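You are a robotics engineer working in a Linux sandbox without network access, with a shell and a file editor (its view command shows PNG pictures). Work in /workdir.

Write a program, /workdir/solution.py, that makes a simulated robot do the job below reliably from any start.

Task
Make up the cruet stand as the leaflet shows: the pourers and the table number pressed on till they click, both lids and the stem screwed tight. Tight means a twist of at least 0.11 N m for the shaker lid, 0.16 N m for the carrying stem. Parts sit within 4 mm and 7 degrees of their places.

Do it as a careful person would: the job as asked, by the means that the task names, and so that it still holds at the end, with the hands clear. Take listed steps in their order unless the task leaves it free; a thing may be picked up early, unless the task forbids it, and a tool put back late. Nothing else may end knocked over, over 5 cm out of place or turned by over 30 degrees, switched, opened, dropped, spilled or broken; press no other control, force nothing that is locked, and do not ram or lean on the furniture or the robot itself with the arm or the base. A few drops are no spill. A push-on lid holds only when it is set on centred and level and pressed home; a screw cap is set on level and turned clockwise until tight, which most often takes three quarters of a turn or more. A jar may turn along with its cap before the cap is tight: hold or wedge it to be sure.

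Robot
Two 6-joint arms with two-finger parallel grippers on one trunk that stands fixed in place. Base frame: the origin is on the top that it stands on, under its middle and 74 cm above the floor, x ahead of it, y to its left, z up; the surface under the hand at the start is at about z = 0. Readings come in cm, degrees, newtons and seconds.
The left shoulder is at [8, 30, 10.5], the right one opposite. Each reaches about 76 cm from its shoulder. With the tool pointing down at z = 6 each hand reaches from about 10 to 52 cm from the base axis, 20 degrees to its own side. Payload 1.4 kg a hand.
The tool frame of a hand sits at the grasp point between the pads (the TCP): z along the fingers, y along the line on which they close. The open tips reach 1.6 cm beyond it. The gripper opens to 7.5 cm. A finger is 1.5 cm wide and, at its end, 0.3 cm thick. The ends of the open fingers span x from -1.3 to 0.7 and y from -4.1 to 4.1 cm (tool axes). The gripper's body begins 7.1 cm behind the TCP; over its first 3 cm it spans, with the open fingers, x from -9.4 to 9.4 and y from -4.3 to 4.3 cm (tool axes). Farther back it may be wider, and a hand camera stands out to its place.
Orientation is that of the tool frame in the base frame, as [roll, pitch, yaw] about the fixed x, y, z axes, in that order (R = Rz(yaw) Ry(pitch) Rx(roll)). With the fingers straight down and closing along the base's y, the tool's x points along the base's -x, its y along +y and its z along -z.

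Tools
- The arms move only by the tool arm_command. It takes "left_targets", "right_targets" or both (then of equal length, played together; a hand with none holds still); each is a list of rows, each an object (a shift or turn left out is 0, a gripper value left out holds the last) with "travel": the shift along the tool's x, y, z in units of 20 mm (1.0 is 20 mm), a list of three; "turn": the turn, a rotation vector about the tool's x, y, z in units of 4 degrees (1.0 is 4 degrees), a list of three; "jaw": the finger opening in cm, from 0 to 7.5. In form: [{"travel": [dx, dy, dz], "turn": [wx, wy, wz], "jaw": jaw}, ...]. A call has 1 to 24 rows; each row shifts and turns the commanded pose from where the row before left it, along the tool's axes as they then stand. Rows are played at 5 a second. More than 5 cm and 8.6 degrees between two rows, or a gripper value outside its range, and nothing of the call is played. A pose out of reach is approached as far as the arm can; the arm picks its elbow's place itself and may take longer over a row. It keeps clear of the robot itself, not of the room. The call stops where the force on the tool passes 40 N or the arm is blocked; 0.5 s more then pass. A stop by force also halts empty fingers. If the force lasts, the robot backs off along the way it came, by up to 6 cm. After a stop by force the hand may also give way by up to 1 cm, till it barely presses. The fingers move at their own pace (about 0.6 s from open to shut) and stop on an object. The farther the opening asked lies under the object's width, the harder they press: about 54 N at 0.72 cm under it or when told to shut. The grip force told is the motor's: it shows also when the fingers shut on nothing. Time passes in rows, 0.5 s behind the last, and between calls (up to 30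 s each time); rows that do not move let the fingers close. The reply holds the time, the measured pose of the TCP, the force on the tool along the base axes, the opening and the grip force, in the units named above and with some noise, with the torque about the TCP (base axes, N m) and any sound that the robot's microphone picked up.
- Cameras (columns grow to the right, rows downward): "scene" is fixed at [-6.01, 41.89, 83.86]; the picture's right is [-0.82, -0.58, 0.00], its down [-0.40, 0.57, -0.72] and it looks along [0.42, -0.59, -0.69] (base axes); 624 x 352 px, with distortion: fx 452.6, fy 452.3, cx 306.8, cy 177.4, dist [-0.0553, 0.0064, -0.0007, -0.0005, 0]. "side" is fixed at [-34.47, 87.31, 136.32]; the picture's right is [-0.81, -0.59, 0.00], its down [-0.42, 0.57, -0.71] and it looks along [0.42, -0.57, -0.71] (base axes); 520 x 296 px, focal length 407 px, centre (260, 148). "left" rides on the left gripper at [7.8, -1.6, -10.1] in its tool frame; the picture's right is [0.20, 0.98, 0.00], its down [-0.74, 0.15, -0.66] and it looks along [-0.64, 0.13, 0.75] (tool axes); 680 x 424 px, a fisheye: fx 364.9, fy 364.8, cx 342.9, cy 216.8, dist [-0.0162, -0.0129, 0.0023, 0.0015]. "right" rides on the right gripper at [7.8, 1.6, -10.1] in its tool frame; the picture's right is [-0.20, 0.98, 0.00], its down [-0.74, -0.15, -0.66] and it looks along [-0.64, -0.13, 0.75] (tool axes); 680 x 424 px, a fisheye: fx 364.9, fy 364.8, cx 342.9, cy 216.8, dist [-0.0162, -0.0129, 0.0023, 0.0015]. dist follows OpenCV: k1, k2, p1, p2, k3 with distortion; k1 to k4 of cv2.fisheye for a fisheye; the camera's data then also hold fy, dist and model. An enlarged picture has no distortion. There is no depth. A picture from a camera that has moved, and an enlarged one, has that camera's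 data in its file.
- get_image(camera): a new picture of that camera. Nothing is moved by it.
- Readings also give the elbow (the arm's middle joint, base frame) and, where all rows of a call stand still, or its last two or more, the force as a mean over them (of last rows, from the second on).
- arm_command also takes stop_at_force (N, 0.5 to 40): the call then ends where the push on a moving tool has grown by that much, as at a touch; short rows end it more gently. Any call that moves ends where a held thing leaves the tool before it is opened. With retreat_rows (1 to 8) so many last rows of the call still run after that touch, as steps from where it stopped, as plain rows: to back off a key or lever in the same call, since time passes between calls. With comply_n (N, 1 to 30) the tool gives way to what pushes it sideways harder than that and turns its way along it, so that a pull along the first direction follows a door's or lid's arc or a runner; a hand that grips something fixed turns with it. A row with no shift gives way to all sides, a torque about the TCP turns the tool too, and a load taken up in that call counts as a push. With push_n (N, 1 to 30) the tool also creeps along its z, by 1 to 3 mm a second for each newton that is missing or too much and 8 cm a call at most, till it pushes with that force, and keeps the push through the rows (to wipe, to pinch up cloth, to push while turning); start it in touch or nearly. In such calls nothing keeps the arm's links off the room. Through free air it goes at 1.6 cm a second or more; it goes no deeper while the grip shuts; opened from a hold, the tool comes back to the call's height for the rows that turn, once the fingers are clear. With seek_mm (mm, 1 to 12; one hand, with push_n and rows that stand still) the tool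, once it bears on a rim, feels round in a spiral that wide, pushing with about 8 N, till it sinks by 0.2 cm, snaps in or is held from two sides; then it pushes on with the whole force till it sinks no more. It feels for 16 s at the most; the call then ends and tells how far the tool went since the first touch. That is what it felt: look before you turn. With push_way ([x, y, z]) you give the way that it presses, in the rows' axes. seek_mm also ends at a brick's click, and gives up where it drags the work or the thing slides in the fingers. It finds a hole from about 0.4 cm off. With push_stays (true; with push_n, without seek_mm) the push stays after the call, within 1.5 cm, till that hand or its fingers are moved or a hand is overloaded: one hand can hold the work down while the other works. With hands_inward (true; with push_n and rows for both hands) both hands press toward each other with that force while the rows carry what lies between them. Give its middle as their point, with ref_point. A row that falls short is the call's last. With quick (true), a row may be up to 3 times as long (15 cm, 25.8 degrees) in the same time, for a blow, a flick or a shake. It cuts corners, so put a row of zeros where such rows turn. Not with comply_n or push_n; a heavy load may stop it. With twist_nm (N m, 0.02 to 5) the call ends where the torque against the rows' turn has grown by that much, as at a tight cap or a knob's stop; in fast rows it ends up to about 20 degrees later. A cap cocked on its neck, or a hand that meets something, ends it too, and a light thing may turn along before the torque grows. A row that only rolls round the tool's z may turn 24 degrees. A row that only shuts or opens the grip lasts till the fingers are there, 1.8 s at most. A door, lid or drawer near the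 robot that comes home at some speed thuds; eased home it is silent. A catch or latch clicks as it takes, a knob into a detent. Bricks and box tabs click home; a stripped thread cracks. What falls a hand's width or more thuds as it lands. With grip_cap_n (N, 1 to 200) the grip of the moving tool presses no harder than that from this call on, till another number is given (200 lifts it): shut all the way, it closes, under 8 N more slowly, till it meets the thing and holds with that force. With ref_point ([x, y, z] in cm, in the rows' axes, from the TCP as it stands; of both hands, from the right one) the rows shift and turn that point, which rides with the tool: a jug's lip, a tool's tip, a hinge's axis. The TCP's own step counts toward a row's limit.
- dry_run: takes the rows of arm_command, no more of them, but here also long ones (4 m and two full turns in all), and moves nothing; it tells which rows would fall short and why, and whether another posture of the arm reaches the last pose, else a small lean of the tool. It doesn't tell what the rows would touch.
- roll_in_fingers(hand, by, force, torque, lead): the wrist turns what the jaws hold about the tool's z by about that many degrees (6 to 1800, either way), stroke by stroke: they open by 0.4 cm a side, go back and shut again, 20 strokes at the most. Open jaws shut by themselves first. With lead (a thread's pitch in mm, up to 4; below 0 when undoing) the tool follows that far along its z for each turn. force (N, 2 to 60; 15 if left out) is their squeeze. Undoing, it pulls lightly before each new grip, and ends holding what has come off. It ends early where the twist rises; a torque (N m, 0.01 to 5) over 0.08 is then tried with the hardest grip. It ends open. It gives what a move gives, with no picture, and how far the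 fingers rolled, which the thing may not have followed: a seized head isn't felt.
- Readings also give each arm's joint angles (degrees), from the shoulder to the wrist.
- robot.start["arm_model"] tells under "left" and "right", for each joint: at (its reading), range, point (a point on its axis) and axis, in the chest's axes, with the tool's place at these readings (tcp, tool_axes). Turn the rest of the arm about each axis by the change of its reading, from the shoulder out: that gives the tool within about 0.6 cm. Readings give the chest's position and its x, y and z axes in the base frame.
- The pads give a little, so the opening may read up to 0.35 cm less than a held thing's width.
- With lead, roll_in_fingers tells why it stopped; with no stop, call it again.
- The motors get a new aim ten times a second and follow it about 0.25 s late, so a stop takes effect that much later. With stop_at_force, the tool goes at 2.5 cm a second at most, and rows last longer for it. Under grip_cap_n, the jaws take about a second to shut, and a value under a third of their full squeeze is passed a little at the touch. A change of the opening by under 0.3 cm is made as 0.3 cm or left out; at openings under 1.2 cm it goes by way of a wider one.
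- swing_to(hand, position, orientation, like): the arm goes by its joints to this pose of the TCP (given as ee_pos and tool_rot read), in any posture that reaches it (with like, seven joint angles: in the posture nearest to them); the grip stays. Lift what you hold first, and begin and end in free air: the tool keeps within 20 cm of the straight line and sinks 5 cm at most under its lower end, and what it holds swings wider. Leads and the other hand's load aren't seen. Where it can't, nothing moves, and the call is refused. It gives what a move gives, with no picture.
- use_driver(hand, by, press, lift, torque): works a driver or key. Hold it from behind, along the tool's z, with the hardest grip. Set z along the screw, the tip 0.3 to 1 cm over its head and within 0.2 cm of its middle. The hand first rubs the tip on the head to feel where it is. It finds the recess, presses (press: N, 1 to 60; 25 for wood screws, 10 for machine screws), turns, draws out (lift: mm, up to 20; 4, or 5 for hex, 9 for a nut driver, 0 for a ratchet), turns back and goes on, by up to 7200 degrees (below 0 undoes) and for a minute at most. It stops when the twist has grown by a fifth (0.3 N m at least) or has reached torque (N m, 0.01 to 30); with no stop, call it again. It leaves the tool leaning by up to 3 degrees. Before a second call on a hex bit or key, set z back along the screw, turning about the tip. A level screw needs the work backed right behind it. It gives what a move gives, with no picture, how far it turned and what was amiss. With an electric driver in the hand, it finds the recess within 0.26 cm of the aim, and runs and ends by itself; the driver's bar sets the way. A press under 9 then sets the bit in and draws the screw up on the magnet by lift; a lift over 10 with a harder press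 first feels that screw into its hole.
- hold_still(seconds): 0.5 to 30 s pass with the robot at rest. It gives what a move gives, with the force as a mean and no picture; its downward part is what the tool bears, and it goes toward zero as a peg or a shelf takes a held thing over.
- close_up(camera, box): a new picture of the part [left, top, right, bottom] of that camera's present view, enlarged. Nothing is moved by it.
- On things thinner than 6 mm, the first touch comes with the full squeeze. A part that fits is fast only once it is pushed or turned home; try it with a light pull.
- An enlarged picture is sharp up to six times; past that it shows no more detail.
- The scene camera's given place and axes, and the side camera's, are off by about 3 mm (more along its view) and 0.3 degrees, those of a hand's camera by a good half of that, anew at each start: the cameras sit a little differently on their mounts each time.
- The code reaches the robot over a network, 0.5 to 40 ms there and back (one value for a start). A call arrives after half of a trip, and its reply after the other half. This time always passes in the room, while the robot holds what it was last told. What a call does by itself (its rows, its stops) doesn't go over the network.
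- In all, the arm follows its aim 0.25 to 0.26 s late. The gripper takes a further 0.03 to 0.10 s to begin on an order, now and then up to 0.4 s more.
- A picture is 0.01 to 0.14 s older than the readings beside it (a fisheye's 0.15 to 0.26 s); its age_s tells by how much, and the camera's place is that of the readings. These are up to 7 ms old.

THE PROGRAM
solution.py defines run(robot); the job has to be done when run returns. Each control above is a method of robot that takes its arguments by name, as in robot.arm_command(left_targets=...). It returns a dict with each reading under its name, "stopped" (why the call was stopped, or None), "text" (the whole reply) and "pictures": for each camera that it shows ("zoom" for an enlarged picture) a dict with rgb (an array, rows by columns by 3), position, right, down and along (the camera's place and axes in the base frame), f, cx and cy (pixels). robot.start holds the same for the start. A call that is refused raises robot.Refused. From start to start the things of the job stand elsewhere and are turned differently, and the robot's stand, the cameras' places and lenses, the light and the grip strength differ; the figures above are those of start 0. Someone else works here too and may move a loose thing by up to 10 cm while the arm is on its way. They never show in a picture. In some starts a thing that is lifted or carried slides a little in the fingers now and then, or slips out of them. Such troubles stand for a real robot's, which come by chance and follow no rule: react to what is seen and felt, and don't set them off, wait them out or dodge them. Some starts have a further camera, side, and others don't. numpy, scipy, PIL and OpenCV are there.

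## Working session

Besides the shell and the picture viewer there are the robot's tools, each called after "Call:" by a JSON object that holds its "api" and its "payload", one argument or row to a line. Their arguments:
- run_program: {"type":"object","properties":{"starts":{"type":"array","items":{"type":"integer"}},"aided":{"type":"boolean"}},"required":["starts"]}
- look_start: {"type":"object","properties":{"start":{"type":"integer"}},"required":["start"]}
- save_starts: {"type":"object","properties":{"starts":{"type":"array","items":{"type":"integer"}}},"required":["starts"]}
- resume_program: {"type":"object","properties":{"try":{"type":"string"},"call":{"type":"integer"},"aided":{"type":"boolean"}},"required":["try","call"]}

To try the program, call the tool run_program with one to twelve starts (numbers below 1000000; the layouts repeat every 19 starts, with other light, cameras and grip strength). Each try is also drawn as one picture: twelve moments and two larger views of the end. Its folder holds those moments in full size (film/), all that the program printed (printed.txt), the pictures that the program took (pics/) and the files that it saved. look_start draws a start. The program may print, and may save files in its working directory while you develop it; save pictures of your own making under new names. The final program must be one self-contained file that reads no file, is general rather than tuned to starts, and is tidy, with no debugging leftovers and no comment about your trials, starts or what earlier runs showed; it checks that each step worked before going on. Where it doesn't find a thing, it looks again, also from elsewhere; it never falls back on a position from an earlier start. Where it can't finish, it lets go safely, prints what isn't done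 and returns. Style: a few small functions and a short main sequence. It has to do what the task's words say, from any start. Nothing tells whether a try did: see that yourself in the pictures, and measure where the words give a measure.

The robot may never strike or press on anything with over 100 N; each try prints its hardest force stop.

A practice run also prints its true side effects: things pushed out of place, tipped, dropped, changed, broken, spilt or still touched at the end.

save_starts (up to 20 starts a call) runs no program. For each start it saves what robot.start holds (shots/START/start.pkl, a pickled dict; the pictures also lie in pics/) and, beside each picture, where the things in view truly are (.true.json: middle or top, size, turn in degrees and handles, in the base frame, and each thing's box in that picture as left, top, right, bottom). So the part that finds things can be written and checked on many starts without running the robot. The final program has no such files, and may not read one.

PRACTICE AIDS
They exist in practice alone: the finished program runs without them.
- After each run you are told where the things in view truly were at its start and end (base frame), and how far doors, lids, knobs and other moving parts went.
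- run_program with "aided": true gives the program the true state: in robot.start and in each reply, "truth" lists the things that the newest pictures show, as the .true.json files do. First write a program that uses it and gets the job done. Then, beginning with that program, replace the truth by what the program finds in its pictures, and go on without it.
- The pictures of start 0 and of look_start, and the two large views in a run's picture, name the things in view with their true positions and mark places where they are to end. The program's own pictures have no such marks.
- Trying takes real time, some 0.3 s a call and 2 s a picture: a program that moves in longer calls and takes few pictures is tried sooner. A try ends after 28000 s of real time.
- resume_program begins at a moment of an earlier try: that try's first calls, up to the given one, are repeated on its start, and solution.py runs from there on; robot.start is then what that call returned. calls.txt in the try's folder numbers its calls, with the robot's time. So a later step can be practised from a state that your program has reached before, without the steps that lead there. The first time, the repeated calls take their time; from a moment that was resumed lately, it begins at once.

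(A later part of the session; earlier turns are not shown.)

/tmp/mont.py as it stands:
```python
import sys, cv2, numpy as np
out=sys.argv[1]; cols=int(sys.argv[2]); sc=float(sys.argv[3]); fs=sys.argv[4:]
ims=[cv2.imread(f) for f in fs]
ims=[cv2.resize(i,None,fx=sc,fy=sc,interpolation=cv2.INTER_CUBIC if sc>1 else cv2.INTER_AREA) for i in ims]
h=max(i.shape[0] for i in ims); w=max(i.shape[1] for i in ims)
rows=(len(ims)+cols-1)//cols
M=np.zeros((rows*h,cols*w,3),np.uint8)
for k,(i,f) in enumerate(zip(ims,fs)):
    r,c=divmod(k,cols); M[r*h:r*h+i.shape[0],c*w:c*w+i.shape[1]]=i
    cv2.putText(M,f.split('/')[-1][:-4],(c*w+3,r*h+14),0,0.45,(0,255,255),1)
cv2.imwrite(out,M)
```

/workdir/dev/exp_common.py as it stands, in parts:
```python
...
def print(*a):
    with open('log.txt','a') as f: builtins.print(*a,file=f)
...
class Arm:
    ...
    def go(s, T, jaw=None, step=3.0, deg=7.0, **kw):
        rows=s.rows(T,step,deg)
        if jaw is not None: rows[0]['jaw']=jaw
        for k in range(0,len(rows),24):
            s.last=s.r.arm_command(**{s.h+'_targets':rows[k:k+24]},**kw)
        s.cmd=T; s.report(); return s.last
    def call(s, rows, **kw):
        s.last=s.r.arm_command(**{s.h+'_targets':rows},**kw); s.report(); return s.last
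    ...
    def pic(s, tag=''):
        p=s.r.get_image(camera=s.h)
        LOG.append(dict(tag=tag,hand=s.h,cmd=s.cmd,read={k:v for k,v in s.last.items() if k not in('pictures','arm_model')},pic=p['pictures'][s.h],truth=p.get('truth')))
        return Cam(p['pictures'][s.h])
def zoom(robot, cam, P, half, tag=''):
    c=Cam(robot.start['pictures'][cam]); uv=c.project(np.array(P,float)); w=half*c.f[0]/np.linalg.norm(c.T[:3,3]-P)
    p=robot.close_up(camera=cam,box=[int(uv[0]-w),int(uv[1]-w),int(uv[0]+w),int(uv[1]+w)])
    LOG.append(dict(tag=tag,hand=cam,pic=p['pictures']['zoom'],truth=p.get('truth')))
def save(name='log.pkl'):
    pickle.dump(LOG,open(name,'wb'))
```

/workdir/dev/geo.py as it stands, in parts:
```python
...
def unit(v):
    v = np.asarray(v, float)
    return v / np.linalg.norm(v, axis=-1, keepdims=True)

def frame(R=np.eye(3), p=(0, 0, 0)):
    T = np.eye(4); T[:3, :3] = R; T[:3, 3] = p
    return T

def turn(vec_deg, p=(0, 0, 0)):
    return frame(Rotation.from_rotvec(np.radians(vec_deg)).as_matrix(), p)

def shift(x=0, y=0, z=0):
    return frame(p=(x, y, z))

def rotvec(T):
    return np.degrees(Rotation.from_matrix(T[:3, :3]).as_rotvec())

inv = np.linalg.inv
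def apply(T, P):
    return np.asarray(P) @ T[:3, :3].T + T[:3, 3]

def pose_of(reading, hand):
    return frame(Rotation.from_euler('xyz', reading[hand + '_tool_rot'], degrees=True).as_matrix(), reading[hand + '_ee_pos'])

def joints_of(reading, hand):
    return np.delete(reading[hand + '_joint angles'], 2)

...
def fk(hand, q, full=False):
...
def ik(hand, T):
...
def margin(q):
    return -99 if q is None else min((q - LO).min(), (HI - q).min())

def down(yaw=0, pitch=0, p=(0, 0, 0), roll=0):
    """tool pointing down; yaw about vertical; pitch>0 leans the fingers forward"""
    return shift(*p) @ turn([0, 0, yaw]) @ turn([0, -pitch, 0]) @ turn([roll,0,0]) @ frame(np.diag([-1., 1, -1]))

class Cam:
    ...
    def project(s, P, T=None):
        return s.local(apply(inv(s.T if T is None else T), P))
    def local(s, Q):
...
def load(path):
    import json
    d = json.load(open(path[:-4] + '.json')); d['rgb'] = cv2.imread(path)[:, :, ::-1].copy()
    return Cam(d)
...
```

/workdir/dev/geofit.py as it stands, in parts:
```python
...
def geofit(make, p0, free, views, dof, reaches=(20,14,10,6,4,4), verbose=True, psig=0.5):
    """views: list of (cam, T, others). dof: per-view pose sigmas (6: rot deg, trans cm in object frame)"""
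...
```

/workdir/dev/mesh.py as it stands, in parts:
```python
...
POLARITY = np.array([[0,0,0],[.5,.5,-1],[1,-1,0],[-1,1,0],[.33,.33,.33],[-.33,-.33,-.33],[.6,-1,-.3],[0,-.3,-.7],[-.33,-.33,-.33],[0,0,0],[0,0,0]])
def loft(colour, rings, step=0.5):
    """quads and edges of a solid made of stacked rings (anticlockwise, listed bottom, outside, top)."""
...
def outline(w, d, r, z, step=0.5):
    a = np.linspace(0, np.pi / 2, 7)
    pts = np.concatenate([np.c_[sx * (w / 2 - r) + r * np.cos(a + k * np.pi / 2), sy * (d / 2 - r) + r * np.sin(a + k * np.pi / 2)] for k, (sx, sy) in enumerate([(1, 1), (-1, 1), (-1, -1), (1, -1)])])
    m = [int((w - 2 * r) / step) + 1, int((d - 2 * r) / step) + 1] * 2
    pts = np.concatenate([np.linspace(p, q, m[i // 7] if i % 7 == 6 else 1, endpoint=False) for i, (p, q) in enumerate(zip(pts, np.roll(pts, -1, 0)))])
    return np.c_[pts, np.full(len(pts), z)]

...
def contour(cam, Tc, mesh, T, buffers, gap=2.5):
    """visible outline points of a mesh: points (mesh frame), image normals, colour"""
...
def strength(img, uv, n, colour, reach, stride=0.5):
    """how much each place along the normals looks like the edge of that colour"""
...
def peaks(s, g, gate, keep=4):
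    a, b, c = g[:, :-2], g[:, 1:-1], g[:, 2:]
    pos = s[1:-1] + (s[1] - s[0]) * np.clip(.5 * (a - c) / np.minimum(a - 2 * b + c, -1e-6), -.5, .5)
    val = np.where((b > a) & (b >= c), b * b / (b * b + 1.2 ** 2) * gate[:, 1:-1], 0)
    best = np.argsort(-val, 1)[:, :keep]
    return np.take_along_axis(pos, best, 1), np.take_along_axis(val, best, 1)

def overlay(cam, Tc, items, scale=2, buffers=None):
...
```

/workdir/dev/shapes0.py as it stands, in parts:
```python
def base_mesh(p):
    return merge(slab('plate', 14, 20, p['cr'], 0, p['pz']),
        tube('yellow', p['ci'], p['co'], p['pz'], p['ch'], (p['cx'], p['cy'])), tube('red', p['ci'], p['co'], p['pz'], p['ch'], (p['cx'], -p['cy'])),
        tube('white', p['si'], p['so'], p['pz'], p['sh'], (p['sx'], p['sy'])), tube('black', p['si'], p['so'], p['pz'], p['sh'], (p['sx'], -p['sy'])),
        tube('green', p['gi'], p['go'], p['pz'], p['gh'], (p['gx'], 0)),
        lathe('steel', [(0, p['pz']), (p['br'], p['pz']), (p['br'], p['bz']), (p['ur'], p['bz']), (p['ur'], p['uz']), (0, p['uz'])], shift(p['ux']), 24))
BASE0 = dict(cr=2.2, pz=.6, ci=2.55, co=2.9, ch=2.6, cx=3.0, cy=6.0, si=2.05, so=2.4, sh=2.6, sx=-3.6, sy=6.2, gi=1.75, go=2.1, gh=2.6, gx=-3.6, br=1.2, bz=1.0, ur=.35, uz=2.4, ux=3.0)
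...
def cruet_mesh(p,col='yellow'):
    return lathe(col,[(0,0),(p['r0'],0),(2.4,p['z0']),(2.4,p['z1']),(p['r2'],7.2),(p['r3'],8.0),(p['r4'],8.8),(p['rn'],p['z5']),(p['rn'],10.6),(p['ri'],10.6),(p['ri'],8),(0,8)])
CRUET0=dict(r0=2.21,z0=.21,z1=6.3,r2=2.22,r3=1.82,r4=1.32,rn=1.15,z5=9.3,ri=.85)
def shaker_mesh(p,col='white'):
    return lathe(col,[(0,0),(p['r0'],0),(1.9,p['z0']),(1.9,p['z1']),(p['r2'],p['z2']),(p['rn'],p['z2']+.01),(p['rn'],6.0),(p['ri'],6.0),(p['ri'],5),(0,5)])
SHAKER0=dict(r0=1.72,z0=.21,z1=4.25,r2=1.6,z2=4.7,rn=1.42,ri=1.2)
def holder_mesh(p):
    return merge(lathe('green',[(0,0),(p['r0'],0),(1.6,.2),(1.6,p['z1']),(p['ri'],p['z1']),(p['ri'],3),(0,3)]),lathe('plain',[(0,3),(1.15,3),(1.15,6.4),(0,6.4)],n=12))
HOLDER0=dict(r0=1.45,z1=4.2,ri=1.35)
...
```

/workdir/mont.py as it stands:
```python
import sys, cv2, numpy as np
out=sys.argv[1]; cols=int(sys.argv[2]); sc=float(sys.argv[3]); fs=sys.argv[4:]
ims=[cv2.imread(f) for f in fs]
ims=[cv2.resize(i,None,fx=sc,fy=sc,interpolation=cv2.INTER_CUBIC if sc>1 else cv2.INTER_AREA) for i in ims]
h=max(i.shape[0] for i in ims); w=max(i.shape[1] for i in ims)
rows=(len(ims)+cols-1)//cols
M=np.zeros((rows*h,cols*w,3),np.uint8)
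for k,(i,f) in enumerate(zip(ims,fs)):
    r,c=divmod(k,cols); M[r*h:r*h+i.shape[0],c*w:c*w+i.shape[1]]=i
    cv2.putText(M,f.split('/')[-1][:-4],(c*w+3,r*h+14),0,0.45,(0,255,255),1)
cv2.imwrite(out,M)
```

View /tmp/m.png

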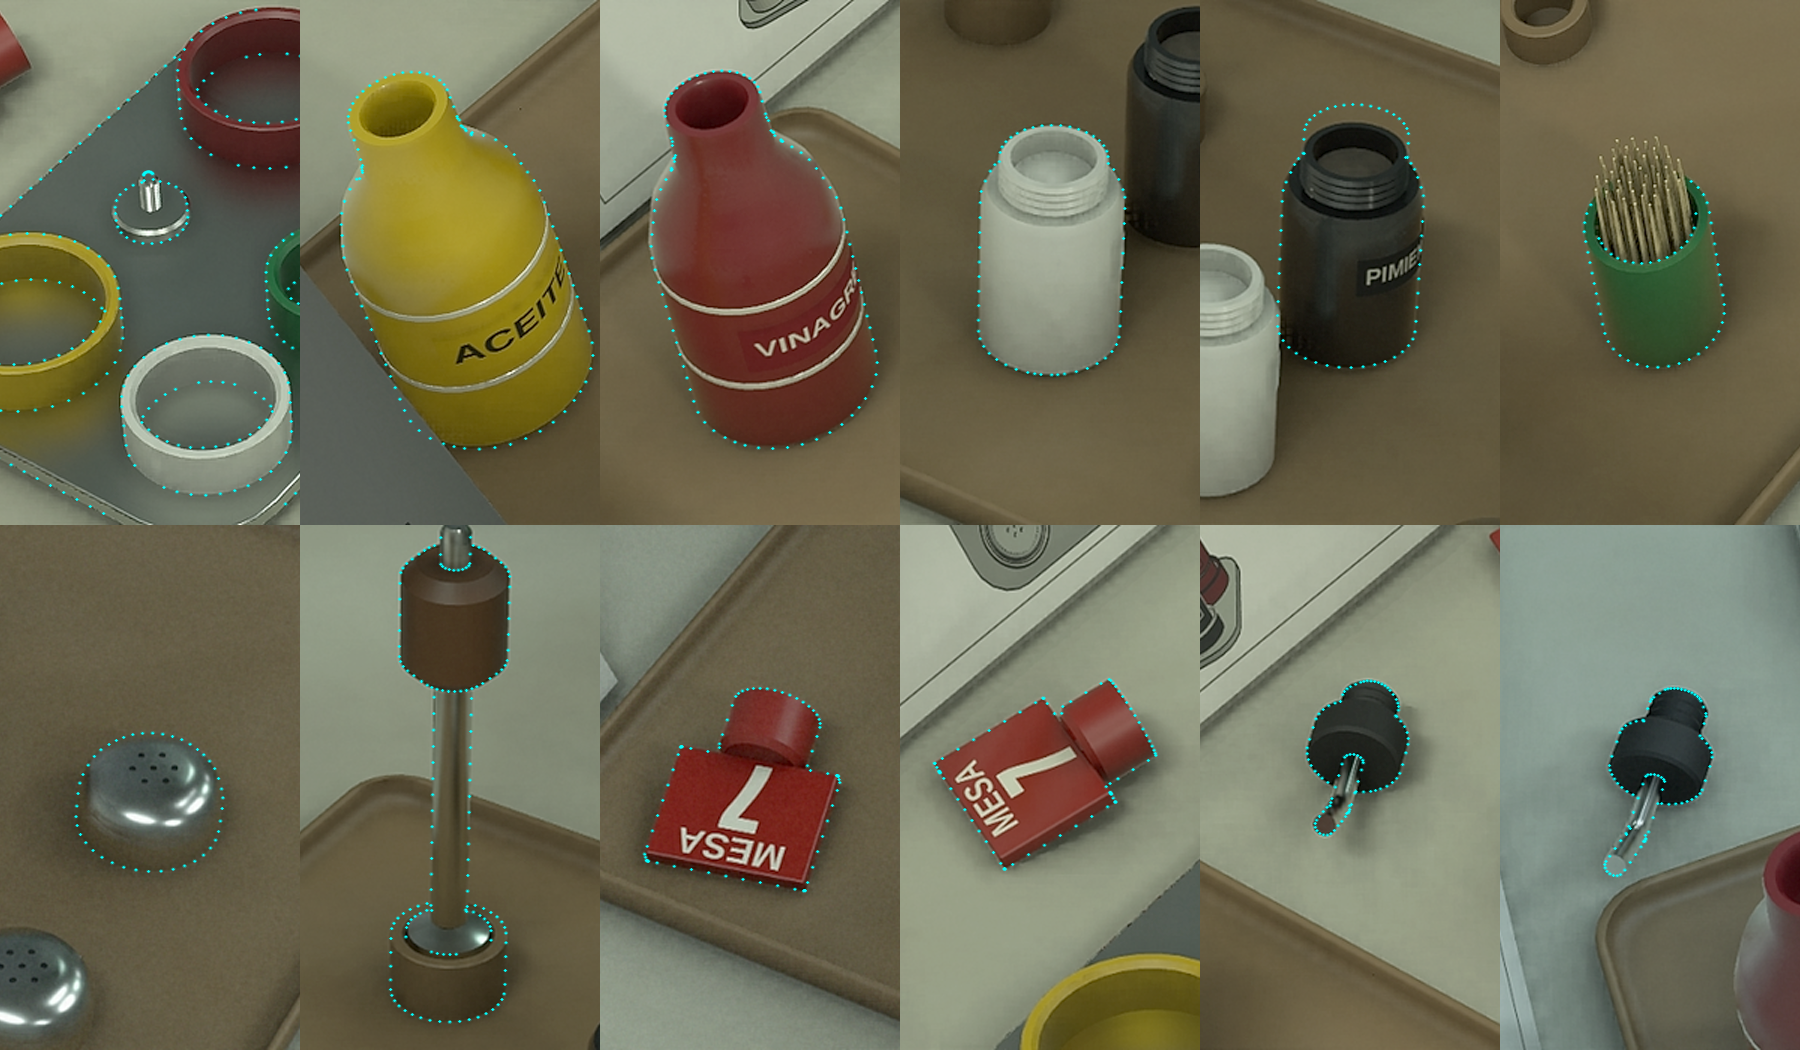

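```bash
cd /workdir/dev; cat > fit.py <<'E'
def nudge(T, x):
    return T @ turn(x[:3], x[3:])

def jacobian(cam, X, P):
    """pixel motion of points P (own frame; X takes it to the camera's) per turn (deg) and shift of that frame"""
    d = np.concatenate([np.cross(np.eye(3)[:, None], P) * np.pi / 180, np.repeat(np.eye(3)[:, None], len(P), 1)])
    uv = cam.local(apply(X, P))
    return uv, np.moveaxis(cam.local(apply(X, P + 1e-3 * d)) - uv, 0, -1) / 1e-3

def linearise(cam, Tc, items, free, buffers):
    out = []
    for k, i in enumerate(free):
        mesh, T = items[i]
        P, n, c, w = contour(cam, Tc, mesh, T, buffers); X = inv(Tc) @ T
        J = np.zeros((len(P), 2, 6 + 6 * len(free)))
        uv, J[:, :, 6 + 6 * k:12 + 6 * k] = jacobian(cam, X, P)
        J[:, :, :6] = -jacobian(cam, np.eye(4), apply(X, P))[1]
        out.append((uv, n, c, w, J, np.full(len(P), k)))
    return [np.concatenate(x) for x in zip(*out)]

def coarse(cam, uv, n, c, w, J, sigma, rng):
    """search the prior's whole spread for the best outline match"""
    pick = rng.choice(len(uv), min(len(uv), 350), False, w / w.sum())
    uv, n, c, J = uv[pick], n[pick], c[pick], J[pick] * sigma
    log = np.log(cv2.GaussianBlur(cam.rgb.astype(np.float32), (0, 0), 1.2) + 12)
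    maps = np.moveaxis(log @ np.where(POLARITY.any(1)[:, None], POLARITY, .33).T.astype(np.float32), 2, 0)
    signed = POLARITY[c].any(1); h, wd = maps.shape[1:]
    def score(x, d):
        p = uv + (x @ J.reshape(-1, J.shape[2]).T).reshape(len(x), -1, 2)
        def at(q):
            return maps[c, np.clip(q[..., 1] + .5, 0, h - 1).astype(int), np.clip(q[..., 0] + .5, 0, wd - 1).astype(int)]
        v = at(p - d * n) - at(p + d * n)
        v = np.tanh(np.where(signed, v, np.abs(v)) / .25)
        return np.maximum(v, -.3).mean(1) - .002 * (x * x).sum(1)
    x = rng.normal(size=(2500, len(sigma))); spread = np.sqrt((J ** 2).sum((1, 2)).mean())
    B = J.reshape(-1, J.shape[2]); lam, vec = np.linalg.eigh(B.T @ B / len(uv))
    for px, d in ((3, 4), (2, 3), (1.2, 2.5), (.7, 2)):
        best = x[np.argsort(-score(x, d))[:30]]
        x = np.concatenate([best, np.repeat(best, 20, 0) + (rng.normal(size=(600, len(sigma))) * np.minimum(px / np.sqrt(np.maximum(lam, 1e-9)), .5)) @ vec.T])
    s = score(x, 2)
    return x[s.argmax()] * sigma

def align(cam, Tc, cam_sigma, items, sigmas, search=False, reaches=(8, 5, 4)):
    """fit camera and the items that have a sigma. Returns camera pose, item poses, match per item"""
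    free = [i for i, s in enumerate(sigmas) if s is not None]
    sigma = np.concatenate([cam_sigma] + [sigmas[i] for i in free]) + 1e-4
    items = list(items); total = np.zeros(len(sigma)); img = cam.rgb.astype(np.float32)
    for reach in ((0,) if search else ()) + tuple(reaches):
        uv, n, c, w, J, who = linearise(cam, Tc, items, free, render(cam, Tc, items))
        if len(uv) < 10: return Tc, [T for _, T in items], np.zeros(len(items)), np.zeros(len(items))
        if reach == 0:
            x = coarse(cam, uv, n, c, w, J, sigma, np.random.default_rng(0))
        else:
            pos, val = peaks(*strength(img, uv, n, c, reach)); J = np.einsum('ij,ijk->ik', n, J); x = np.zeros(len(sigma))
            for s in np.geomspace(reach / 2.5, max(reach / 6, .7), 6):
                L = val * np.exp(-(pos - (J @ x)[:, None]) ** 2 / (2 * s * s)); W = L / (L.sum(1, keepdims=True) + .1)
                H = (J.T * W.sum(1) * w) @ J / (4 * s * s) + np.diag(sigma ** -2)
                x = np.linalg.solve(H, J.T @ ((W * pos).sum(1) * w) / (4 * s * s) - total / sigma ** 2)
        total += x; Tc = nudge(Tc, x[:6])
        for k, i in enumerate(free):
            items[i] = (items[i][0], nudge(items[i][1], x[6 + 6 * k:12 + 6 * k]))
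    seen, match = np.zeros(len(items)), np.zeros(len(items))
    seen[free] = np.bincount(who, w, len(free)); match[free] = np.bincount(who, w * L.max(1), len(free)) / (seen[free] + 1e-6)
    return Tc, [T for _, T in items], match, seen
E
cat > t.py <<'E'
exec(open('geofit.py').read()); exec(open('shapes0.py').read()); exec(open('fit.py').read())
import time
CRUET0.update(r0=2.2,z0=.25,z1=6.1,r2=2.14,r3=1.6,r4=1.28,rn=1.15,z5=9.6); SHAKER0.update(z1=4.6,r2=1.7,z2=5.0); HOLDER0.update(z1=4.4,ri=1.27)
BASE0.update(pz=.5,ch=2.1,sh=2.1,gh=2.1,br=1.1,uz=2.6)
def tray_mesh(h=.9):
    return loft('tray',[outline(32,27,1.5,0)*[.95,.95,1],outline(32,27,1.5,0),outline(32,27,1.5,h),outline(31.4,26.4,1.2,h)],2)
M={'base':base_mesh(BASE0),'oil':cruet_mesh(CRUET0),'vinegar':cruet_mesh(CRUET0,'red'),'salt':shaker_mesh(SHAKER0),'pepper':shaker_mesh(SHAKER0,'black'),'holder':holder_mesh(HOLDER0)}
res={}
for st in (6,8):
    L=[e for e in pickle.load(open(f'../runs/004_start{st}/log.pkl','rb')) if e['hand']=='right']
    mask=np.max([e['pic']['rgb'].mean(2) for e in L],0)<95
    mask=cv2.dilate(mask.astype(np.uint8),np.ones((5,5)))>0
    _render=render
    def render2(cam,Tc,items):
        d,i,c=_render(cam,Tc,items); d[mask]=1; c[mask]=8; return d,i,c
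    render=render2
    items=[]
    for t in L[0]['read']['truth']:
        for k in M:
            if k in t['name']: items.append((M[k],shift(*t['centre'][:2],t['foot_top_z'][0])))
    sig=[np.zeros(6)]+[np.array([0,0,0,.03,.03,0])]*(len(items)-1)
    out=[];ims=[]
    for e in L:
        cam=Cam(e['pic']); t0=time.time()
        Tc,Ts,match,seen=align(cam,cam.T,np.array([2.5,2.5,2.5,.6,.6,.6]),items,sig,True,(12,8,5,4))
        Tr=pose_of(e['read'],'right'); X=inv(Tr)@cam.T; Tt=Tc@inv(X)
        out.append((joints_of(e['read'],'right'),Tr,Tt,match[0],seen[0],X))
        print(st,joints_of(e['read'],'right').round().astype(int),'dp',Tt[:3,3]-Tr[:3,3],'dr',rotvec(Tt@inv(Tr)),'m %.2f %d'%(match[0],seen[0]),'dq',(ik('right',Tt)-ik('right',Tr)) if ik('right',Tt) is not None else None)
        ims.append(overlay(cam,Tc,items,1))
    res[st]=out; render=_render
    cv2.imwrite(f'/tmp/m{st}.png',np.vstack([np.hstack(ims[k:k+3]) for k in (0,3)]))
print(time.time()-t0)
pickle.dump(res,open('err.pkl','wb'))
E
time python3 t.py > /tmp/o.txt; sed -n '1,22p;37,50p;73p' /tmp/o.txt
```

```text
6 [ 33  20  86  68  96 -40] dp [-0.06 -1.06 -0.57] dr [-0.88  2.17 -2.59] m 0.47 351 dq [-1.67  1.35 -0.49  1.54 -0.33  0.96]
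6 [22 23 78 78 90  5] dp [ 0.12 -0.59 -0.55] dr [-0.97  2.34 -1.19] m 0.50 666 dq [-1.02  2.22 -1.5   1.81  0.02  0.17]
6 [ 18  28  71  80  90 -33] dp [-0.01 -0.35 -0.57] dr [-0.54  2.57 -2.39] m 0.44 470 dq [-0.82  2.65 -2.32  2.28 -0.29  1.56]
6 [ 16  29  68  82  90 -33] dp [-0.06 -0.31 -0.57] dr [-0.5   2.65 -1.64] m 0.42 463 dq [-0.65  2.58 -2.23  2.33 -0.24  0.99]
6 [ 14  17  90  73  90 -61] dp [-0.09 -0.33 -0.53] dr [-0.69  3.2  -2.36] m 0.47 573 dq [-0.71  3.13 -2.61  2.74 -0.16  1.65]
6 [ -2   0 101  60  69 -48] dp [-0.17 -0.   -1.01] dr [ 0.46  3.51 -1.22] m 0.51 397 dq [-0.13  2.55 -0.81  1.35 -0.02  1.23]
6 [13 19 80 72 79 37] dp [ 0.07 -0.57 -0.6 ] dr [-0.3   2.73 -1.7 ] m 0.53 599 dq [-1.07  1.96 -1.16  1.8  -0.2   0.68]
6 [13 19 80 72 80 37] dp [ 0.01 -0.54 -0.55] dr [-0.37  3.02 -2.03] m 0.53 600 dq [-1.03  2.06 -1.41  2.18 -0.18  1.04]
6 [  5  12  87  81  90 -35] dp [ 0.11  0.08 -0.39] dr [-0.22  3.33 -2.35] m 0.47 577 dq [-0.21  3.56 -3.01  2.77 -0.16  2.13]
6 [ -5  10 102  48  55 -34] dp [-0.16  0.06 -0.9 ] dr [ 1.02  3.82 -1.07] m 0.48 240 dq [-0.19  2.66 -1.4   1.89 -0.37  1.28]
6 [  7  17  81  82  90 -62] dp [-0.04 -0.3  -0.56] dr [ 0.18  2.77 -2.64] m 0.53 566 dq [-0.9   2.77 -2.2   2.13 -0.53  1.72]
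6 [  6  18  78  84  88 -62] dp [-0.07 -0.17 -0.58] dr [-0.08  2.71 -1.69] m 0.51 564 dq [-0.47  2.55 -1.84  1.97 -0.23  1.22]
6 [ 17  15  94  70  94 -12] dp [ 0.01 -0.5  -0.52] dr [-0.86  2.75 -1.78] m 0.42 641 dq [-1.01  2.65 -1.71  1.99  0.04  0.77]
6 [ 12   8  97  56  69 -45] dp [-0.38 -0.4  -1.01] dr [-0.09  3.85 -1.89] m 0.40 226 dq [-0.77  2.16 -0.72  1.86 -0.33  1.36]
6 [ 1 30 69 80 90 50] dp [ 0.19  0.18 -0.49] dr [-0.5   2.48 -1.49] m 0.55 342 dq [ 0.32  2.93 -3.19  2.74  0.44  1.82]
6 [ 1 29 69 81 91 52] dp [ 0.18 -0.18 -0.66] dr [ 0.14  2.64 -2.01] m 0.55 332 dq [-0.48  2.92 -2.63  2.37 -0.21  1.53]
6 [ 6 18 90 72 90 38] dp [ 0.04 -0.28 -0.56] dr [-0.77  2.69 -2.34] m 0.54 579 dq [-0.48  2.48 -1.68  1.95  0.45  1.87]
6 [  6 -23 133  28  80 -11] dp [ 0.04 -0.11 -1.52] dr [ 0.93  3.5  -1.62] m 0.51 353 dq [-0.61  3.16  0.01 -0.07 -0.28  1.61]
6 [ 17  29  75  77 101   9] dp [ 0.21 -0.42 -0.56] dr [-0.68  1.44 -1.97] m 0.49 488 dq [-0.81  2.11 -1.59  1.28  0.18  1.19]
6 [ 18  29  75  79 102   8] dp [ 0.19 -0.39 -0.58] dr [-1.26  2.04 -2.18] m 0.47 500 dq [-0.67  2.93 -2.54  2.26  0.51  1.58]
6 [20 15 92 73 90 25] dp [ 0.16 -0.72 -0.53] dr [-1.57  2.38 -1.76] m 0.49 577 dq [-1.12  2.36 -1.36  1.78  0.67  0.66]
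6 [ 17   7  99  66  62 -59] dp [-0.2  -0.6  -0.79] dr [-0.65  3.54 -1.55] m 0.37 309 dq [-1.17  2.21 -0.71  1.85 -0.34  0.48]
8 [ 32  21  85  69  95 -40] dp [-0.48 -0.34 -0.3 ] dr [ 0.37 -1.44 -3.31] m 0.48 328 dq [-0.01 -1.96  3.34 -2.46  0.78  3.25]
8 [22 24 77 78 90  5] dp [-0.11  0.32 -0.45] dr [-0.43 -1.05 -1.37] m 0.49 622 dq [ 0.72 -0.83  2.08 -2.02  0.87  2.07]
8 [ 18  28  71  80  90 -32] dp [-0.29  0.41 -0.37] dr [-0.13 -1.05 -3.03] m 0.45 447 dq [ 0.62 -1.14  2.44 -2.23  0.51  3.65]
8 [ 16  29  68  82  90 -33] dp [-0.27  0.38 -0.52] dr [-0.25 -0.92 -1.83] m 0.42 440 dq [ 0.69 -1.23  2.96 -2.53  0.55  2.5 ]
8 [ 15  17  90  73  90 -61] dp [-0.38  0.15 -0.28] dr [-0.7  -0.32 -2.83] m 0.47 563 dq [ 0.58 -0.37  1.22 -0.96  0.75  3.41]
8 [ -2   0 101  60  69 -48] dp [-0.24  0.08 -0.54] dr [-0.4   0.34 -1.06] m 0.46 386 dq [ 0.46 -0.5   1.67 -1.32  0.86  1.41]
8 [12 19 80 72 79 37] dp [ 0.13  0.   -0.34] dr [-0.25 -0.99 -1.48] m 0.52 596 dq [ 0.13 -1.07  2.13 -2.25  0.71  1.54]
8 [13 20 80 73 79 37] dp [ 0.24  0.11 -0.21] dr [ 0.27 -0.94 -2.63] m 0.53 598 dq [-0.02 -1.11  1.99 -2.33  0.34  2.63]
8 [  5  12  87  81  90 -35] dp [-0.08  0.43 -0.23] dr [-0.76 -0.12 -2.78] m 0.45 577 dq [ 0.84  0.12  0.45 -0.59  0.75  3.62]
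8 [ -5  10 102  48  55 -34] dp [-0.3   0.11 -0.36] dr [ 0.45  0.55 -1.65] m 0.50 208 dq [ 0.05 -0.82  1.94 -1.76  0.21  2.13]
8 [  7  17  80  82  90 -61] dp [-0.24 -0.05 -0.37] dr [ 0.07 -0.58 -2.61] m 0.53 560 dq [-0.18 -0.84  1.91 -1.67  0.04  2.43]
8 [  6  18  78  84  88 -62] dp [-0.28  0.17 -0.33] dr [-0.83 -0.44 -1.98] m 0.52 560 dq [ 0.62 -0.81  1.91 -1.53  0.87  2.6 ]
8 [ 17  15  94  71  94 -12] dp [-0.09  0.04 -0.4 ] dr [-0.44 -0.98 -1.41] m 0.41 640 dq [ 0.29 -0.66  1.68 -1.68  0.74  1.7 ]
8 [ 12   8  96  57  69 -46] dp [-0.55 -0.1  -0.43] dr [ 0.05 -0.1  -2.45] m 0.40 183 dq [ 0.2  -1.83  3.17 -2.4   0.85  2.69]
0.3000774383544922
real	0m16.773s
user	0m29.400s
sys	0m1.234s
```

View /tmp/m6.png

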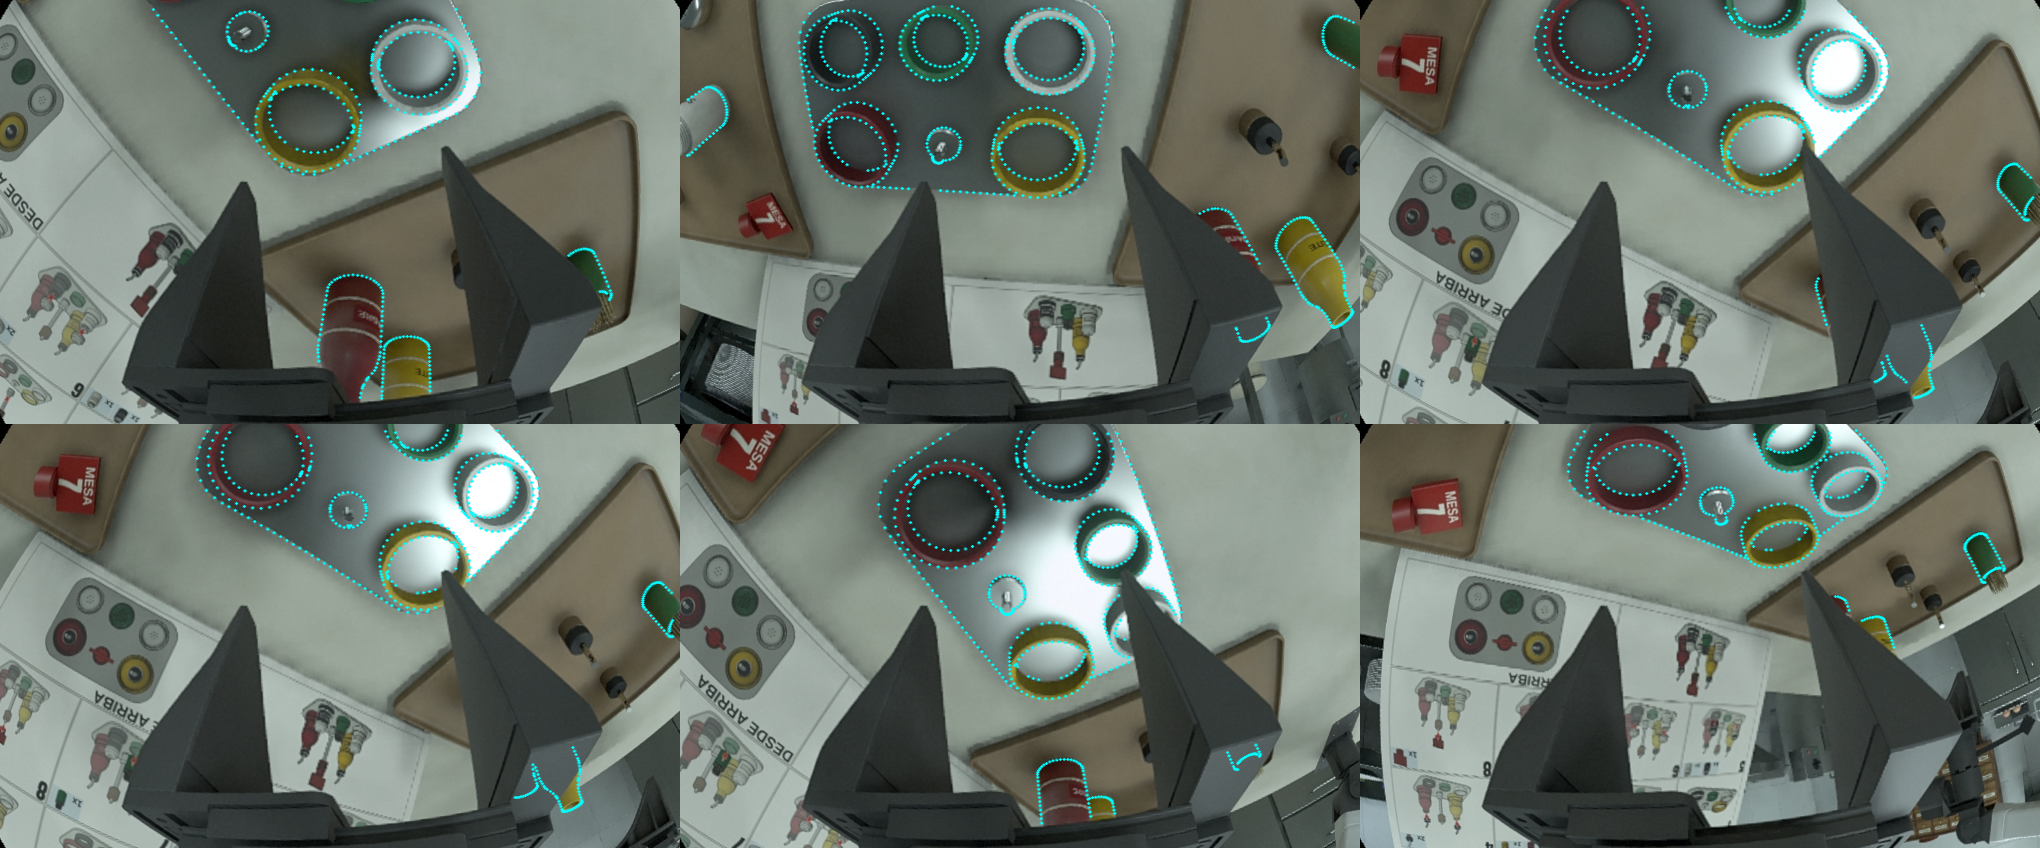

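```bash
cd /workdir/dev; cat > t2.py <<'E'
exec(open('geo.py').read())
import pickle
res=pickle.load(open('err.pkl','rb'))
def jac(h,q):
    T,ax=fk(h,q,True)
    return np.array([np.r_[a,np.cross(a,T[:3,3]-p)*np.pi/180] for p,a,_ in ax]).T
def grav(h,q):
    T,ax=fk(h,q,True)
    pts=[((ax[1][0]+ax[2][0])/2,1.3,2),((ax[2][0]+ax[3][0])/2,1.0,3),(ax[4][0],.8,4),(apply(T,[-4.4,0,-10]),.9,6)]
    return np.array([sum(a@np.cross(P-p,[0,0,-9.8*m])/100 for P,m,k in pts if k>i) for i,(p,a,_) in enumerate(ax)])
for st in (6,8):
    D=res[st]; Q=np.array([ik('right',d[1]) for d in D]); dq=np.diff(np.vstack([Q[0]-[30,20,0,0,0,-30],Q]),axis=0)
    Y=np.array([np.r_[rotvec(d[2]@inv(d[1])),d[2][:3,3]-d[1][:3,3]] for d in D]); W=np.array([1,1,1,4,4,4])
    for name in ('o','ot','og','otg','otgb','otgbw','otgbs'):
        A=[]
        for d,q,v in zip(D,Q,dq):
            J=jac('right',q); cols=[J]
            R=d[1][:3,:3]
            if 't' in name: cols.append(np.block([[R,0*R],[0*R,R*.3]])*.3)
            if 'g' in name: cols.append((J*grav('right',q))[:,1:5])
            if 'b' in name: cols.append(J*np.tanh(v/.5))
            if 'w' in name: cols.append(np.block([[np.eye(3),np.zeros((3,3))],[-np.cross(np.eye(3),d[1][:3,3]-[6,-30,6])*np.pi/180*-1,np.eye(3)]])*.3)
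            if 's' in name: cols.append(J*(q-Q.mean(0))/50)
            A.append(np.hstack(cols))
        A=np.array(A); A2=(A*W[:,None]).reshape(-1,A.shape[2]); y=(Y*W).ravel()
        x=np.linalg.solve(A2.T@A2+np.eye(A2.shape[1])*.003,A2.T@y); r=Y-A@x
        print(st,name,'res',r.std(0),'\n     x',x)
        if name=='otg':
            rq=np.array([np.linalg.lstsq(np.vstack([jac('right',q)*W[:,None],.15*np.eye(6)]),np.r_[e*W,np.zeros(6)],rcond=None)[0] for q,e in zip(Q,r)])
            if st==6: print(np.c_[rq,np.sign(dq)*np.minimum(abs(dq),9)][:20].round(1))
E
python3 t2.py
```

```text
6 o res [0.42 0.38 0.38 0.13 0.27 0.27] 
     x [-0.49  2.12 -1.06  1.52  0.1   1.47]
6 ot res [0.42 0.34 0.38 0.12 0.27 0.26] 
     x [-0.41  2.24 -0.65  1.06  0.21  1.42 -0.49 -0.25  0.42  0.01  0.02 -2.9 ]
6 og res [0.4  0.39 0.37 0.12 0.28 0.08] 
     x [-0.51  3.48 -6.49  1.77  0.09  1.45 -0.15  0.92 -0.56 -1.12]
6 otg res [0.38 0.35 0.37 0.12 0.28 0.08] 
     x [-0.47  3.92 -5.51  1.5   0.19  1.37 -0.36 -0.63  0.35  0.18  0.22 -2.39 -0.18  0.78 -0.66 -1.83]
[[-1.1 -0.8  0.8 -0.1 -0.4 -0.4  9.   9.   0.   0.   0.  -9. ]
 [-0.5  0.1 -0.   0.1 -0.1 -1.3 -9.   2.8 -8.5  9.  -5.1  9. ]
 [-0.3  0.4 -0.6  0.3 -0.3  0.2 -4.6  4.9 -6.5  2.5 -0.3 -9. ]
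 [-0.1  0.4 -0.5  0.4 -0.2 -0.4 -1.9  0.6 -2.6  1.5 -0.1 -0.6]
 [-0.1  0.6 -0.8  0.7 -0.1  0.3 -1.5 -9.   9.  -9.  -0.1 -9. ]
 [ 0.6 -0.2  0.2 -0.2  0.5  0.  -9.  -9.   9.  -9.  -9.   9. ]
 [-0.6 -0.2  0.   0.3 -0.2 -0.8  9.   9.  -9.   9.   9.   9. ]
 [-0.5 -0.1 -0.2  0.7 -0.2 -0.4  0.6  0.   0.1 -0.1  0.5  0.1]
 [ 0.4  0.9 -1.2  0.7 -0.1  0.8 -7.9 -6.8  6.9  8.6  9.  -9. ]
 [ 0.6  0.2 -0.5  0.4  0.3  0.1 -9.  -2.8  9.  -9.  -9.   1. ]
 [-0.3  0.2 -0.3  0.1 -0.5  0.4  9.   7.1 -9.   9.   9.  -9. ]
 [ 0.1  0.   0.  -0.1 -0.2 -0.1 -1.2  1.8 -2.7  1.9 -1.3 -0.5]
 [-0.5  0.3 -0.2  0.2 -0.1 -0.6  9.  -3.7  9.  -9.   5.7  9. ]
 [-0.  -0.3  0.2  0.4  0.1  0.1 -4.6 -6.6  2.9 -9.  -9.  -9. ]
 [ 0.7  0.7 -1.4  0.8  0.2  0.3 -9.   9.  -9.   9.   9.   9. ]
 [-0.1  0.7 -0.9  0.5 -0.5  0.   0.3 -1.2  0.1  1.4  1.2  1.1]
 [-0.1  0.2 -0.2  0.2  0.2  0.3  4.6 -9.   9.  -8.8 -0.7 -9. ]
 [ 0.1  0.3  0.3 -1.  -0.   0.3 -0.1 -9.   9.  -9.  -9.  -9. ]
 [-0.4  0.1 -0.1 -0.5 -0.1 -0.3  9.   9.  -9.   9.   9.   9. ]
 [-0.2  0.8 -0.9  0.4  0.2  0.1  0.2 -0.1 -0.6  1.4  0.4 -0.6]]
6 otgb res [0.32 0.37 0.26 0.12 0.21 0.07] 
     x [-0.54  4.2  -5.42  1.62  0.18  1.3  -0.29 -0.93  0.28  1.38  0.43 -2.81 -0.18  0.71 -0.77 -2.3  -0.33 -0.08 -0.07 -0.19 -0.31 -0.35]
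6 otgbw res [0.34 0.28 0.23 0.07 0.09 0.06] 
     x [-0.1  -0.03  3.49  3.06  0.14  1.43 -0.22 -1.48  0.36 -0.07  0.27 -4.22 -0.02 -0.55  0.55 -0.47 -0.23 -0.12 -0.12 -0.19 -0.19 -0.32  0.2  -1.09 -0.9   4.91
 -0.55 -2.61]
6 otgbs res [0.31 0.34 0.4  0.13 0.09 0.07] 
     x [-0.47  5.2  -5.33  1.02  0.24  1.36 -0.37 -1.12  0.34 -0.25  0.26 -5.14 -0.32  0.82 -0.09 -3.11 -0.23 -0.1  -0.09 -0.26 -0.21 -0.3  -1.85  0.98  0.06  1.56
 -0.86  0.08]
8 o res [0.38 0.5  0.65 0.16 0.2  0.14] 
     x [ 0.45 -0.71  1.71 -1.78  0.77  2.72]
8 ot res [0.36 0.49 0.65 0.11 0.18 0.13] 
     x [ 0.22 -0.55  1.85 -1.9   0.84  2.37 -0.34 -0.7   0.05 -0.31  2.58 -1.66]
8 og res [0.42 0.47 0.65 0.16 0.19 0.12] 
     x [ 0.46 -0.78  4.4  -1.89  0.74  2.72  0.   -0.48  0.68  1.59]
8 otg res [0.39 0.45 0.66 0.11 0.18 0.12] 
     x [ 0.23 -0.44  4.77 -1.86  0.83  2.37 -0.38 -0.83  0.06 -0.33  2.53 -1.03 -0.02 -0.54  0.63  1.23]
8 otgb res [0.39 0.45 0.39 0.1  0.11 0.1 ] 
     x [ 0.18 -0.22  4.86 -1.95  0.81  2.28 -0.28 -1.02  0.01  0.77  2.62 -2.17 -0.01 -0.57  0.65  0.61 -0.29 -0.16 -0.19 -0.13 -0.25 -0.53]
8 otgbw res [0.36 0.42 0.41 0.1  0.1  0.09] 
     x [ 0.05  0.88  6.66 -0.3   0.9   1.95 -0.49 -0.97 -0.17  0.35  2.95 -4.27 -0.1  -1.12  1.08  0.24 -0.28 -0.15 -0.18 -0.13 -0.24 -0.53  0.74 -3.11 -0.9   0.29
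 -0.14  0.07]
8 otgbs res [0.33 0.42 0.4  0.1  0.09 0.1 ] 
     x [ 0.19 -6.3   7.77 -2.9   0.95  2.29 -0.18 -0.74  0.02  0.42  2.62 -5.58  0.76 -0.94  1.11 -5.79 -0.29 -0.15 -0.18 -0.17 -0.25 -0.49 -0.19 -5.89 -0.75  0.16
 -2.55 -0.08]
```

```bash
cd /workdir/dev
cat > e3.py <<'E'
def run(robot):
    L=Arm(robot,'left'); c=Cam(robot.start['pictures']['scene'])
    L.go(down(0,30,(38,25,22)))
    P=np.array([46,18,26.]); v=unit(P-c.T[:3,3])
    for axis,jaw in ((1,7.5),(0,7.5),(0,2.5),(2,7.5)):
        best=None
        for sg in (1,-1):
            for a in range(0,360,10):
                e1=unit(np.cross(v,[0,0,1])); e2=np.cross(v,e1); u=np.cos(np.radians(a))*e1+np.sin(np.radians(a))*e2
                R=np.zeros((3,3)); R[:,axis]=sg*v; R[:,(axis+1)%3]=u; R[:,(axis+2)%3]=np.cross(sg*v,u)
                T=frame(R,P); m=margin(ik('left',T))
                if best is None or m>best[0]: best=(m,T)
        print(axis,best[0]); T=best[1]
        if best[0]<2: continue
        L.go(T,jaw); L.call([{}]*4); L.pic()
        zoom(robot,'scene',apply(T,[-1.5,0,-5]),9,dict(axis=axis,T=pose_of(L.last,'left')))
        zoom(robot,'scene',apply(T,[-3,0,-12]),18,dict(axis=axis,T=pose_of(L.last,'left')))
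    L.go(down(0,10,(30,28,10)))
    R=Arm(robot,'right'); R.go(down(0,0,(16,-56,8)))
    for jaw in (7.5,5,2.5,0.):
        for A in (L,R):
            A.call([{'jaw':jaw}]+[{}]*4); A.pic('jaw')
    save()
E
cat geo.py exp_common.py e3.py > ../solution.py
```

```text
(no output)
```

Call:
{"api": "run_program", "payload": {
  "starts": [6]
}}

```text
start 6: the program crashed; ended at 7 s after 6 calls; force stops 0; side effects: none; picture: runs/006_start6/film.png
truly, at the start (base frame, cm): cruet stand base middle [38.0, -22.5, 1.3], turned -90.0 degrees; small oil cruet middle [47.0, 10.0, 5.7], turned -90.0 degrees; small vinegar cruet middle [47.0, -1.0, 5.7], turned -90.0 degrees; glazed salt shaker middle [37.5, -43.0, 3.4], turned -90.0 degrees; glazed pepper shaker middle [37.5, -51.0, 3.4], turned -90.0 degrees; toothpick holder middle [28.0, 4.5, 3.7], turned -90.0 degrees; cruet pourer middle [37.0, 10.0, 3.3], turned -90.0 degrees; cruet pourer middle [37.0, -1.0, 3.3], turned -90.0 degrees; shaker lid middle [28.5, -43.0, 1.4], turned -90.0 degrees; shaker lid middle [28.5, -51.0, 1.4], turned -90.0 degrees; carrying stem middle [47.0, -56.0, 7.6], turned -90.0 degrees; table number middle [49.0, -41.0, 1.3], turned -166.0 degrees; cruet tray middle [38.0, -50.0, 1.1], turned -90.0 degrees; cruet tray middle [38.0, 5.0, 0.9], turned -90.0 degrees; salad spinner basket middle [35.0, -100.5, 16.9], turned to -0.0 degrees (shut 0.0, open 360.0); salad spinner middle [35.9, -100.5, 18.7], turned -90.0 degrees
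truly, at the end (base frame, cm): cruet stand base middle [38.0, -22.5, 1.3], turned -90.0 degrees; small oil cruet middle [47.0, 10.0, 5.7], turned -90.0 degrees; small vinegar cruet middle [47.0, -1.0, 5.7], turned -90.0 degrees; glazed salt shaker middle [37.5, -43.0, 3.4], turned -90.0 degrees; glazed pepper shaker middle [37.5, -51.0, 3.4], turned -90.0 degrees; toothpick holder middle [28.0, 4.5, 3.7], turned -90.0 degrees; cruet pourer middle [37.0, 10.0, 3.3], turned -90.0 degrees; cruet pourer middle [37.0, -1.0, 3.3], turned -90.0 degrees; shaker lid middle [28.5, -43.0, 1.4], turned -90.0 degrees; shaker lid middle [28.5, -51.0, 1.4], turned -90.0 degrees; carrying stem middle [47.0, -56.0, 7.6], turned -90.0 degrees; table number middle [49.0, -41.0, 1.3], turned -166.0 degrees; cruet tray middle [38.0, -50.0, 1.1], turned -90.0 degrees; cruet tray middle [38.0, 5.0, 0.9], turned -90.0 degrees; salad spinner basket middle [35.0, -100.5, 16.9], turned to -0.0 degrees (shut 0.0, open 360.0); salad spinner middle [35.9, -100.5, 18.7], turned -90.0 degrees
truly, parts that move: salad spinner basket turns from 0 (shut) to 360 (open) degrees: -0 at the start, -0 to -0 on the way, -0 at the end
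Traceback (most recent call last):
  File "solution.py", line 163, in run
    zoom(robot,'scene',apply(T,[-3,0,-12]),18,dict(axis=axis,T=pose_of(L.last,'left')))
    ~~~~^^^^^^^^^^^^^^^^^^^^^^^^^^^^^^^^^^^^^^^^^^^^^^^^^^^^^^^^^^^^^^^^^^^^^^^^^^^^^^^
  File "solution.py", line 143, in zoom
    p=robot.close_up(camera=cam,box=[int(uv[0]-w),int(uv[1]-w),int(uv[0]+w),int(uv[1]+w)])
Refused: 354 is not a number from 0 to 352
```

```bash
cd /workdir/dev; cut -c1-150 ../runs/006_start6/log.txt | head -20; cat > t.py <<'E'
exec(open('geo.py').read())
import pickle
L=pickle.load(open('../runs/006_start6/log.pkl','rb'))
ims=[]
for e in L:
    if isinstance(e['tag'],dict):
        c=Cam(e['pic']); T=e['tag']['T']; ax=e['tag']['axis']
        a,b=[(1,2),(0,2),(0,1)][ax]; big=len(ims)%2
        s=22 if big else 40; W,H=760,640
        u,v=np.meshgrid(np.arange(W),np.arange(H)); P=np.zeros((H,W,3))
        o=[(W/2,H-90),(W*.56,H-90),(W*.56,H/2)][ax]
        P[...,a]=(u-o[0])/s; P[...,b]=(v-o[1])/s
        if ax==2: P[...,2]=-7
        g=c.project(apply(T,P)).astype(np.float32)
        im=cv2.remap(c.rgb[:,:,::-1],g[...,0],g[...,1],cv2.INTER_CUBIC); im=(255*(im/255)**.6).astype(np.uint8); ov=im.copy()
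        for k in range(-30,30,2):
            cv2.line(ov,(int(o[0]+k*s),0),(int(o[0]+k*s),H),(0,255,255),1); cv2.line(ov,(0,int(o[1]+k*s)),(W,int(o[1]+k*s)),(0,255,255),1)
        im=cv2.addWeighted(im,.75,ov,.25,0)
        for k in range(-30,30,2):
            cv2.putText(im,str(k),(int(o[0]+k*s),12),0,.4,(0,0,255)); cv2.putText(im,str(k),(0,int(o[1]+k*s)),0,.4,(0,0,255))
        ims.append(im)
print(len(ims))
cv2.imwrite('/tmp/m.png',np.vstack([np.hstack([ims[0],ims[1]]),np.hstack([ims[2],ims[3]])]))
cv2.imwrite('/tmp/m2.png',np.hstack(ims[4::2]))
E
python3 t.py
```

```text
t 1.6 l pos [37.94 25.15 21.91] dpos [-0.06  0.15 -0.09] drot [-0.43  0.3  -0.35] F [0.7, 1.1, -0.6] M [-0.02, 0.02, -0.07] jaw 7.5 0.0 {}
1 -28.662516829824057
0 -22.713855827369827
0 -22.713855827369827
2 30.581625046885684
t 5.3 l pos [45.88 18.06 26.09] dpos [-0.12  0.06  0.09] drot [ 0.01 -0.31  0.46] F [3.4, -0.8, 1.5] M [0.01, 0.07, 0.06] jaw 7.5 0.0 {}
t 6.7 l pos [45.88 18.06 26.07] dpos [-0.12  0.06  0.07] drot [ 0.13 -0.24  0.46] F [-0.2, 0.1, -0.4] M [0.01, 0.03, 0.0] jaw 7.5 0.0 {}Traceback (most recent call last):
  File "/workdir/dev/t.py", line 3, in <module>
    L=pickle.load(open('../runs/006_start6/log.pkl','rb'))
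                  ~~~~^^^^^^^^^^^^^^^^^^^^^^^^^^^^^^^^^^^
FileNotFoundError: [Errno 2] No such file or directory: '../runs/006_start6/log.pkl'
```

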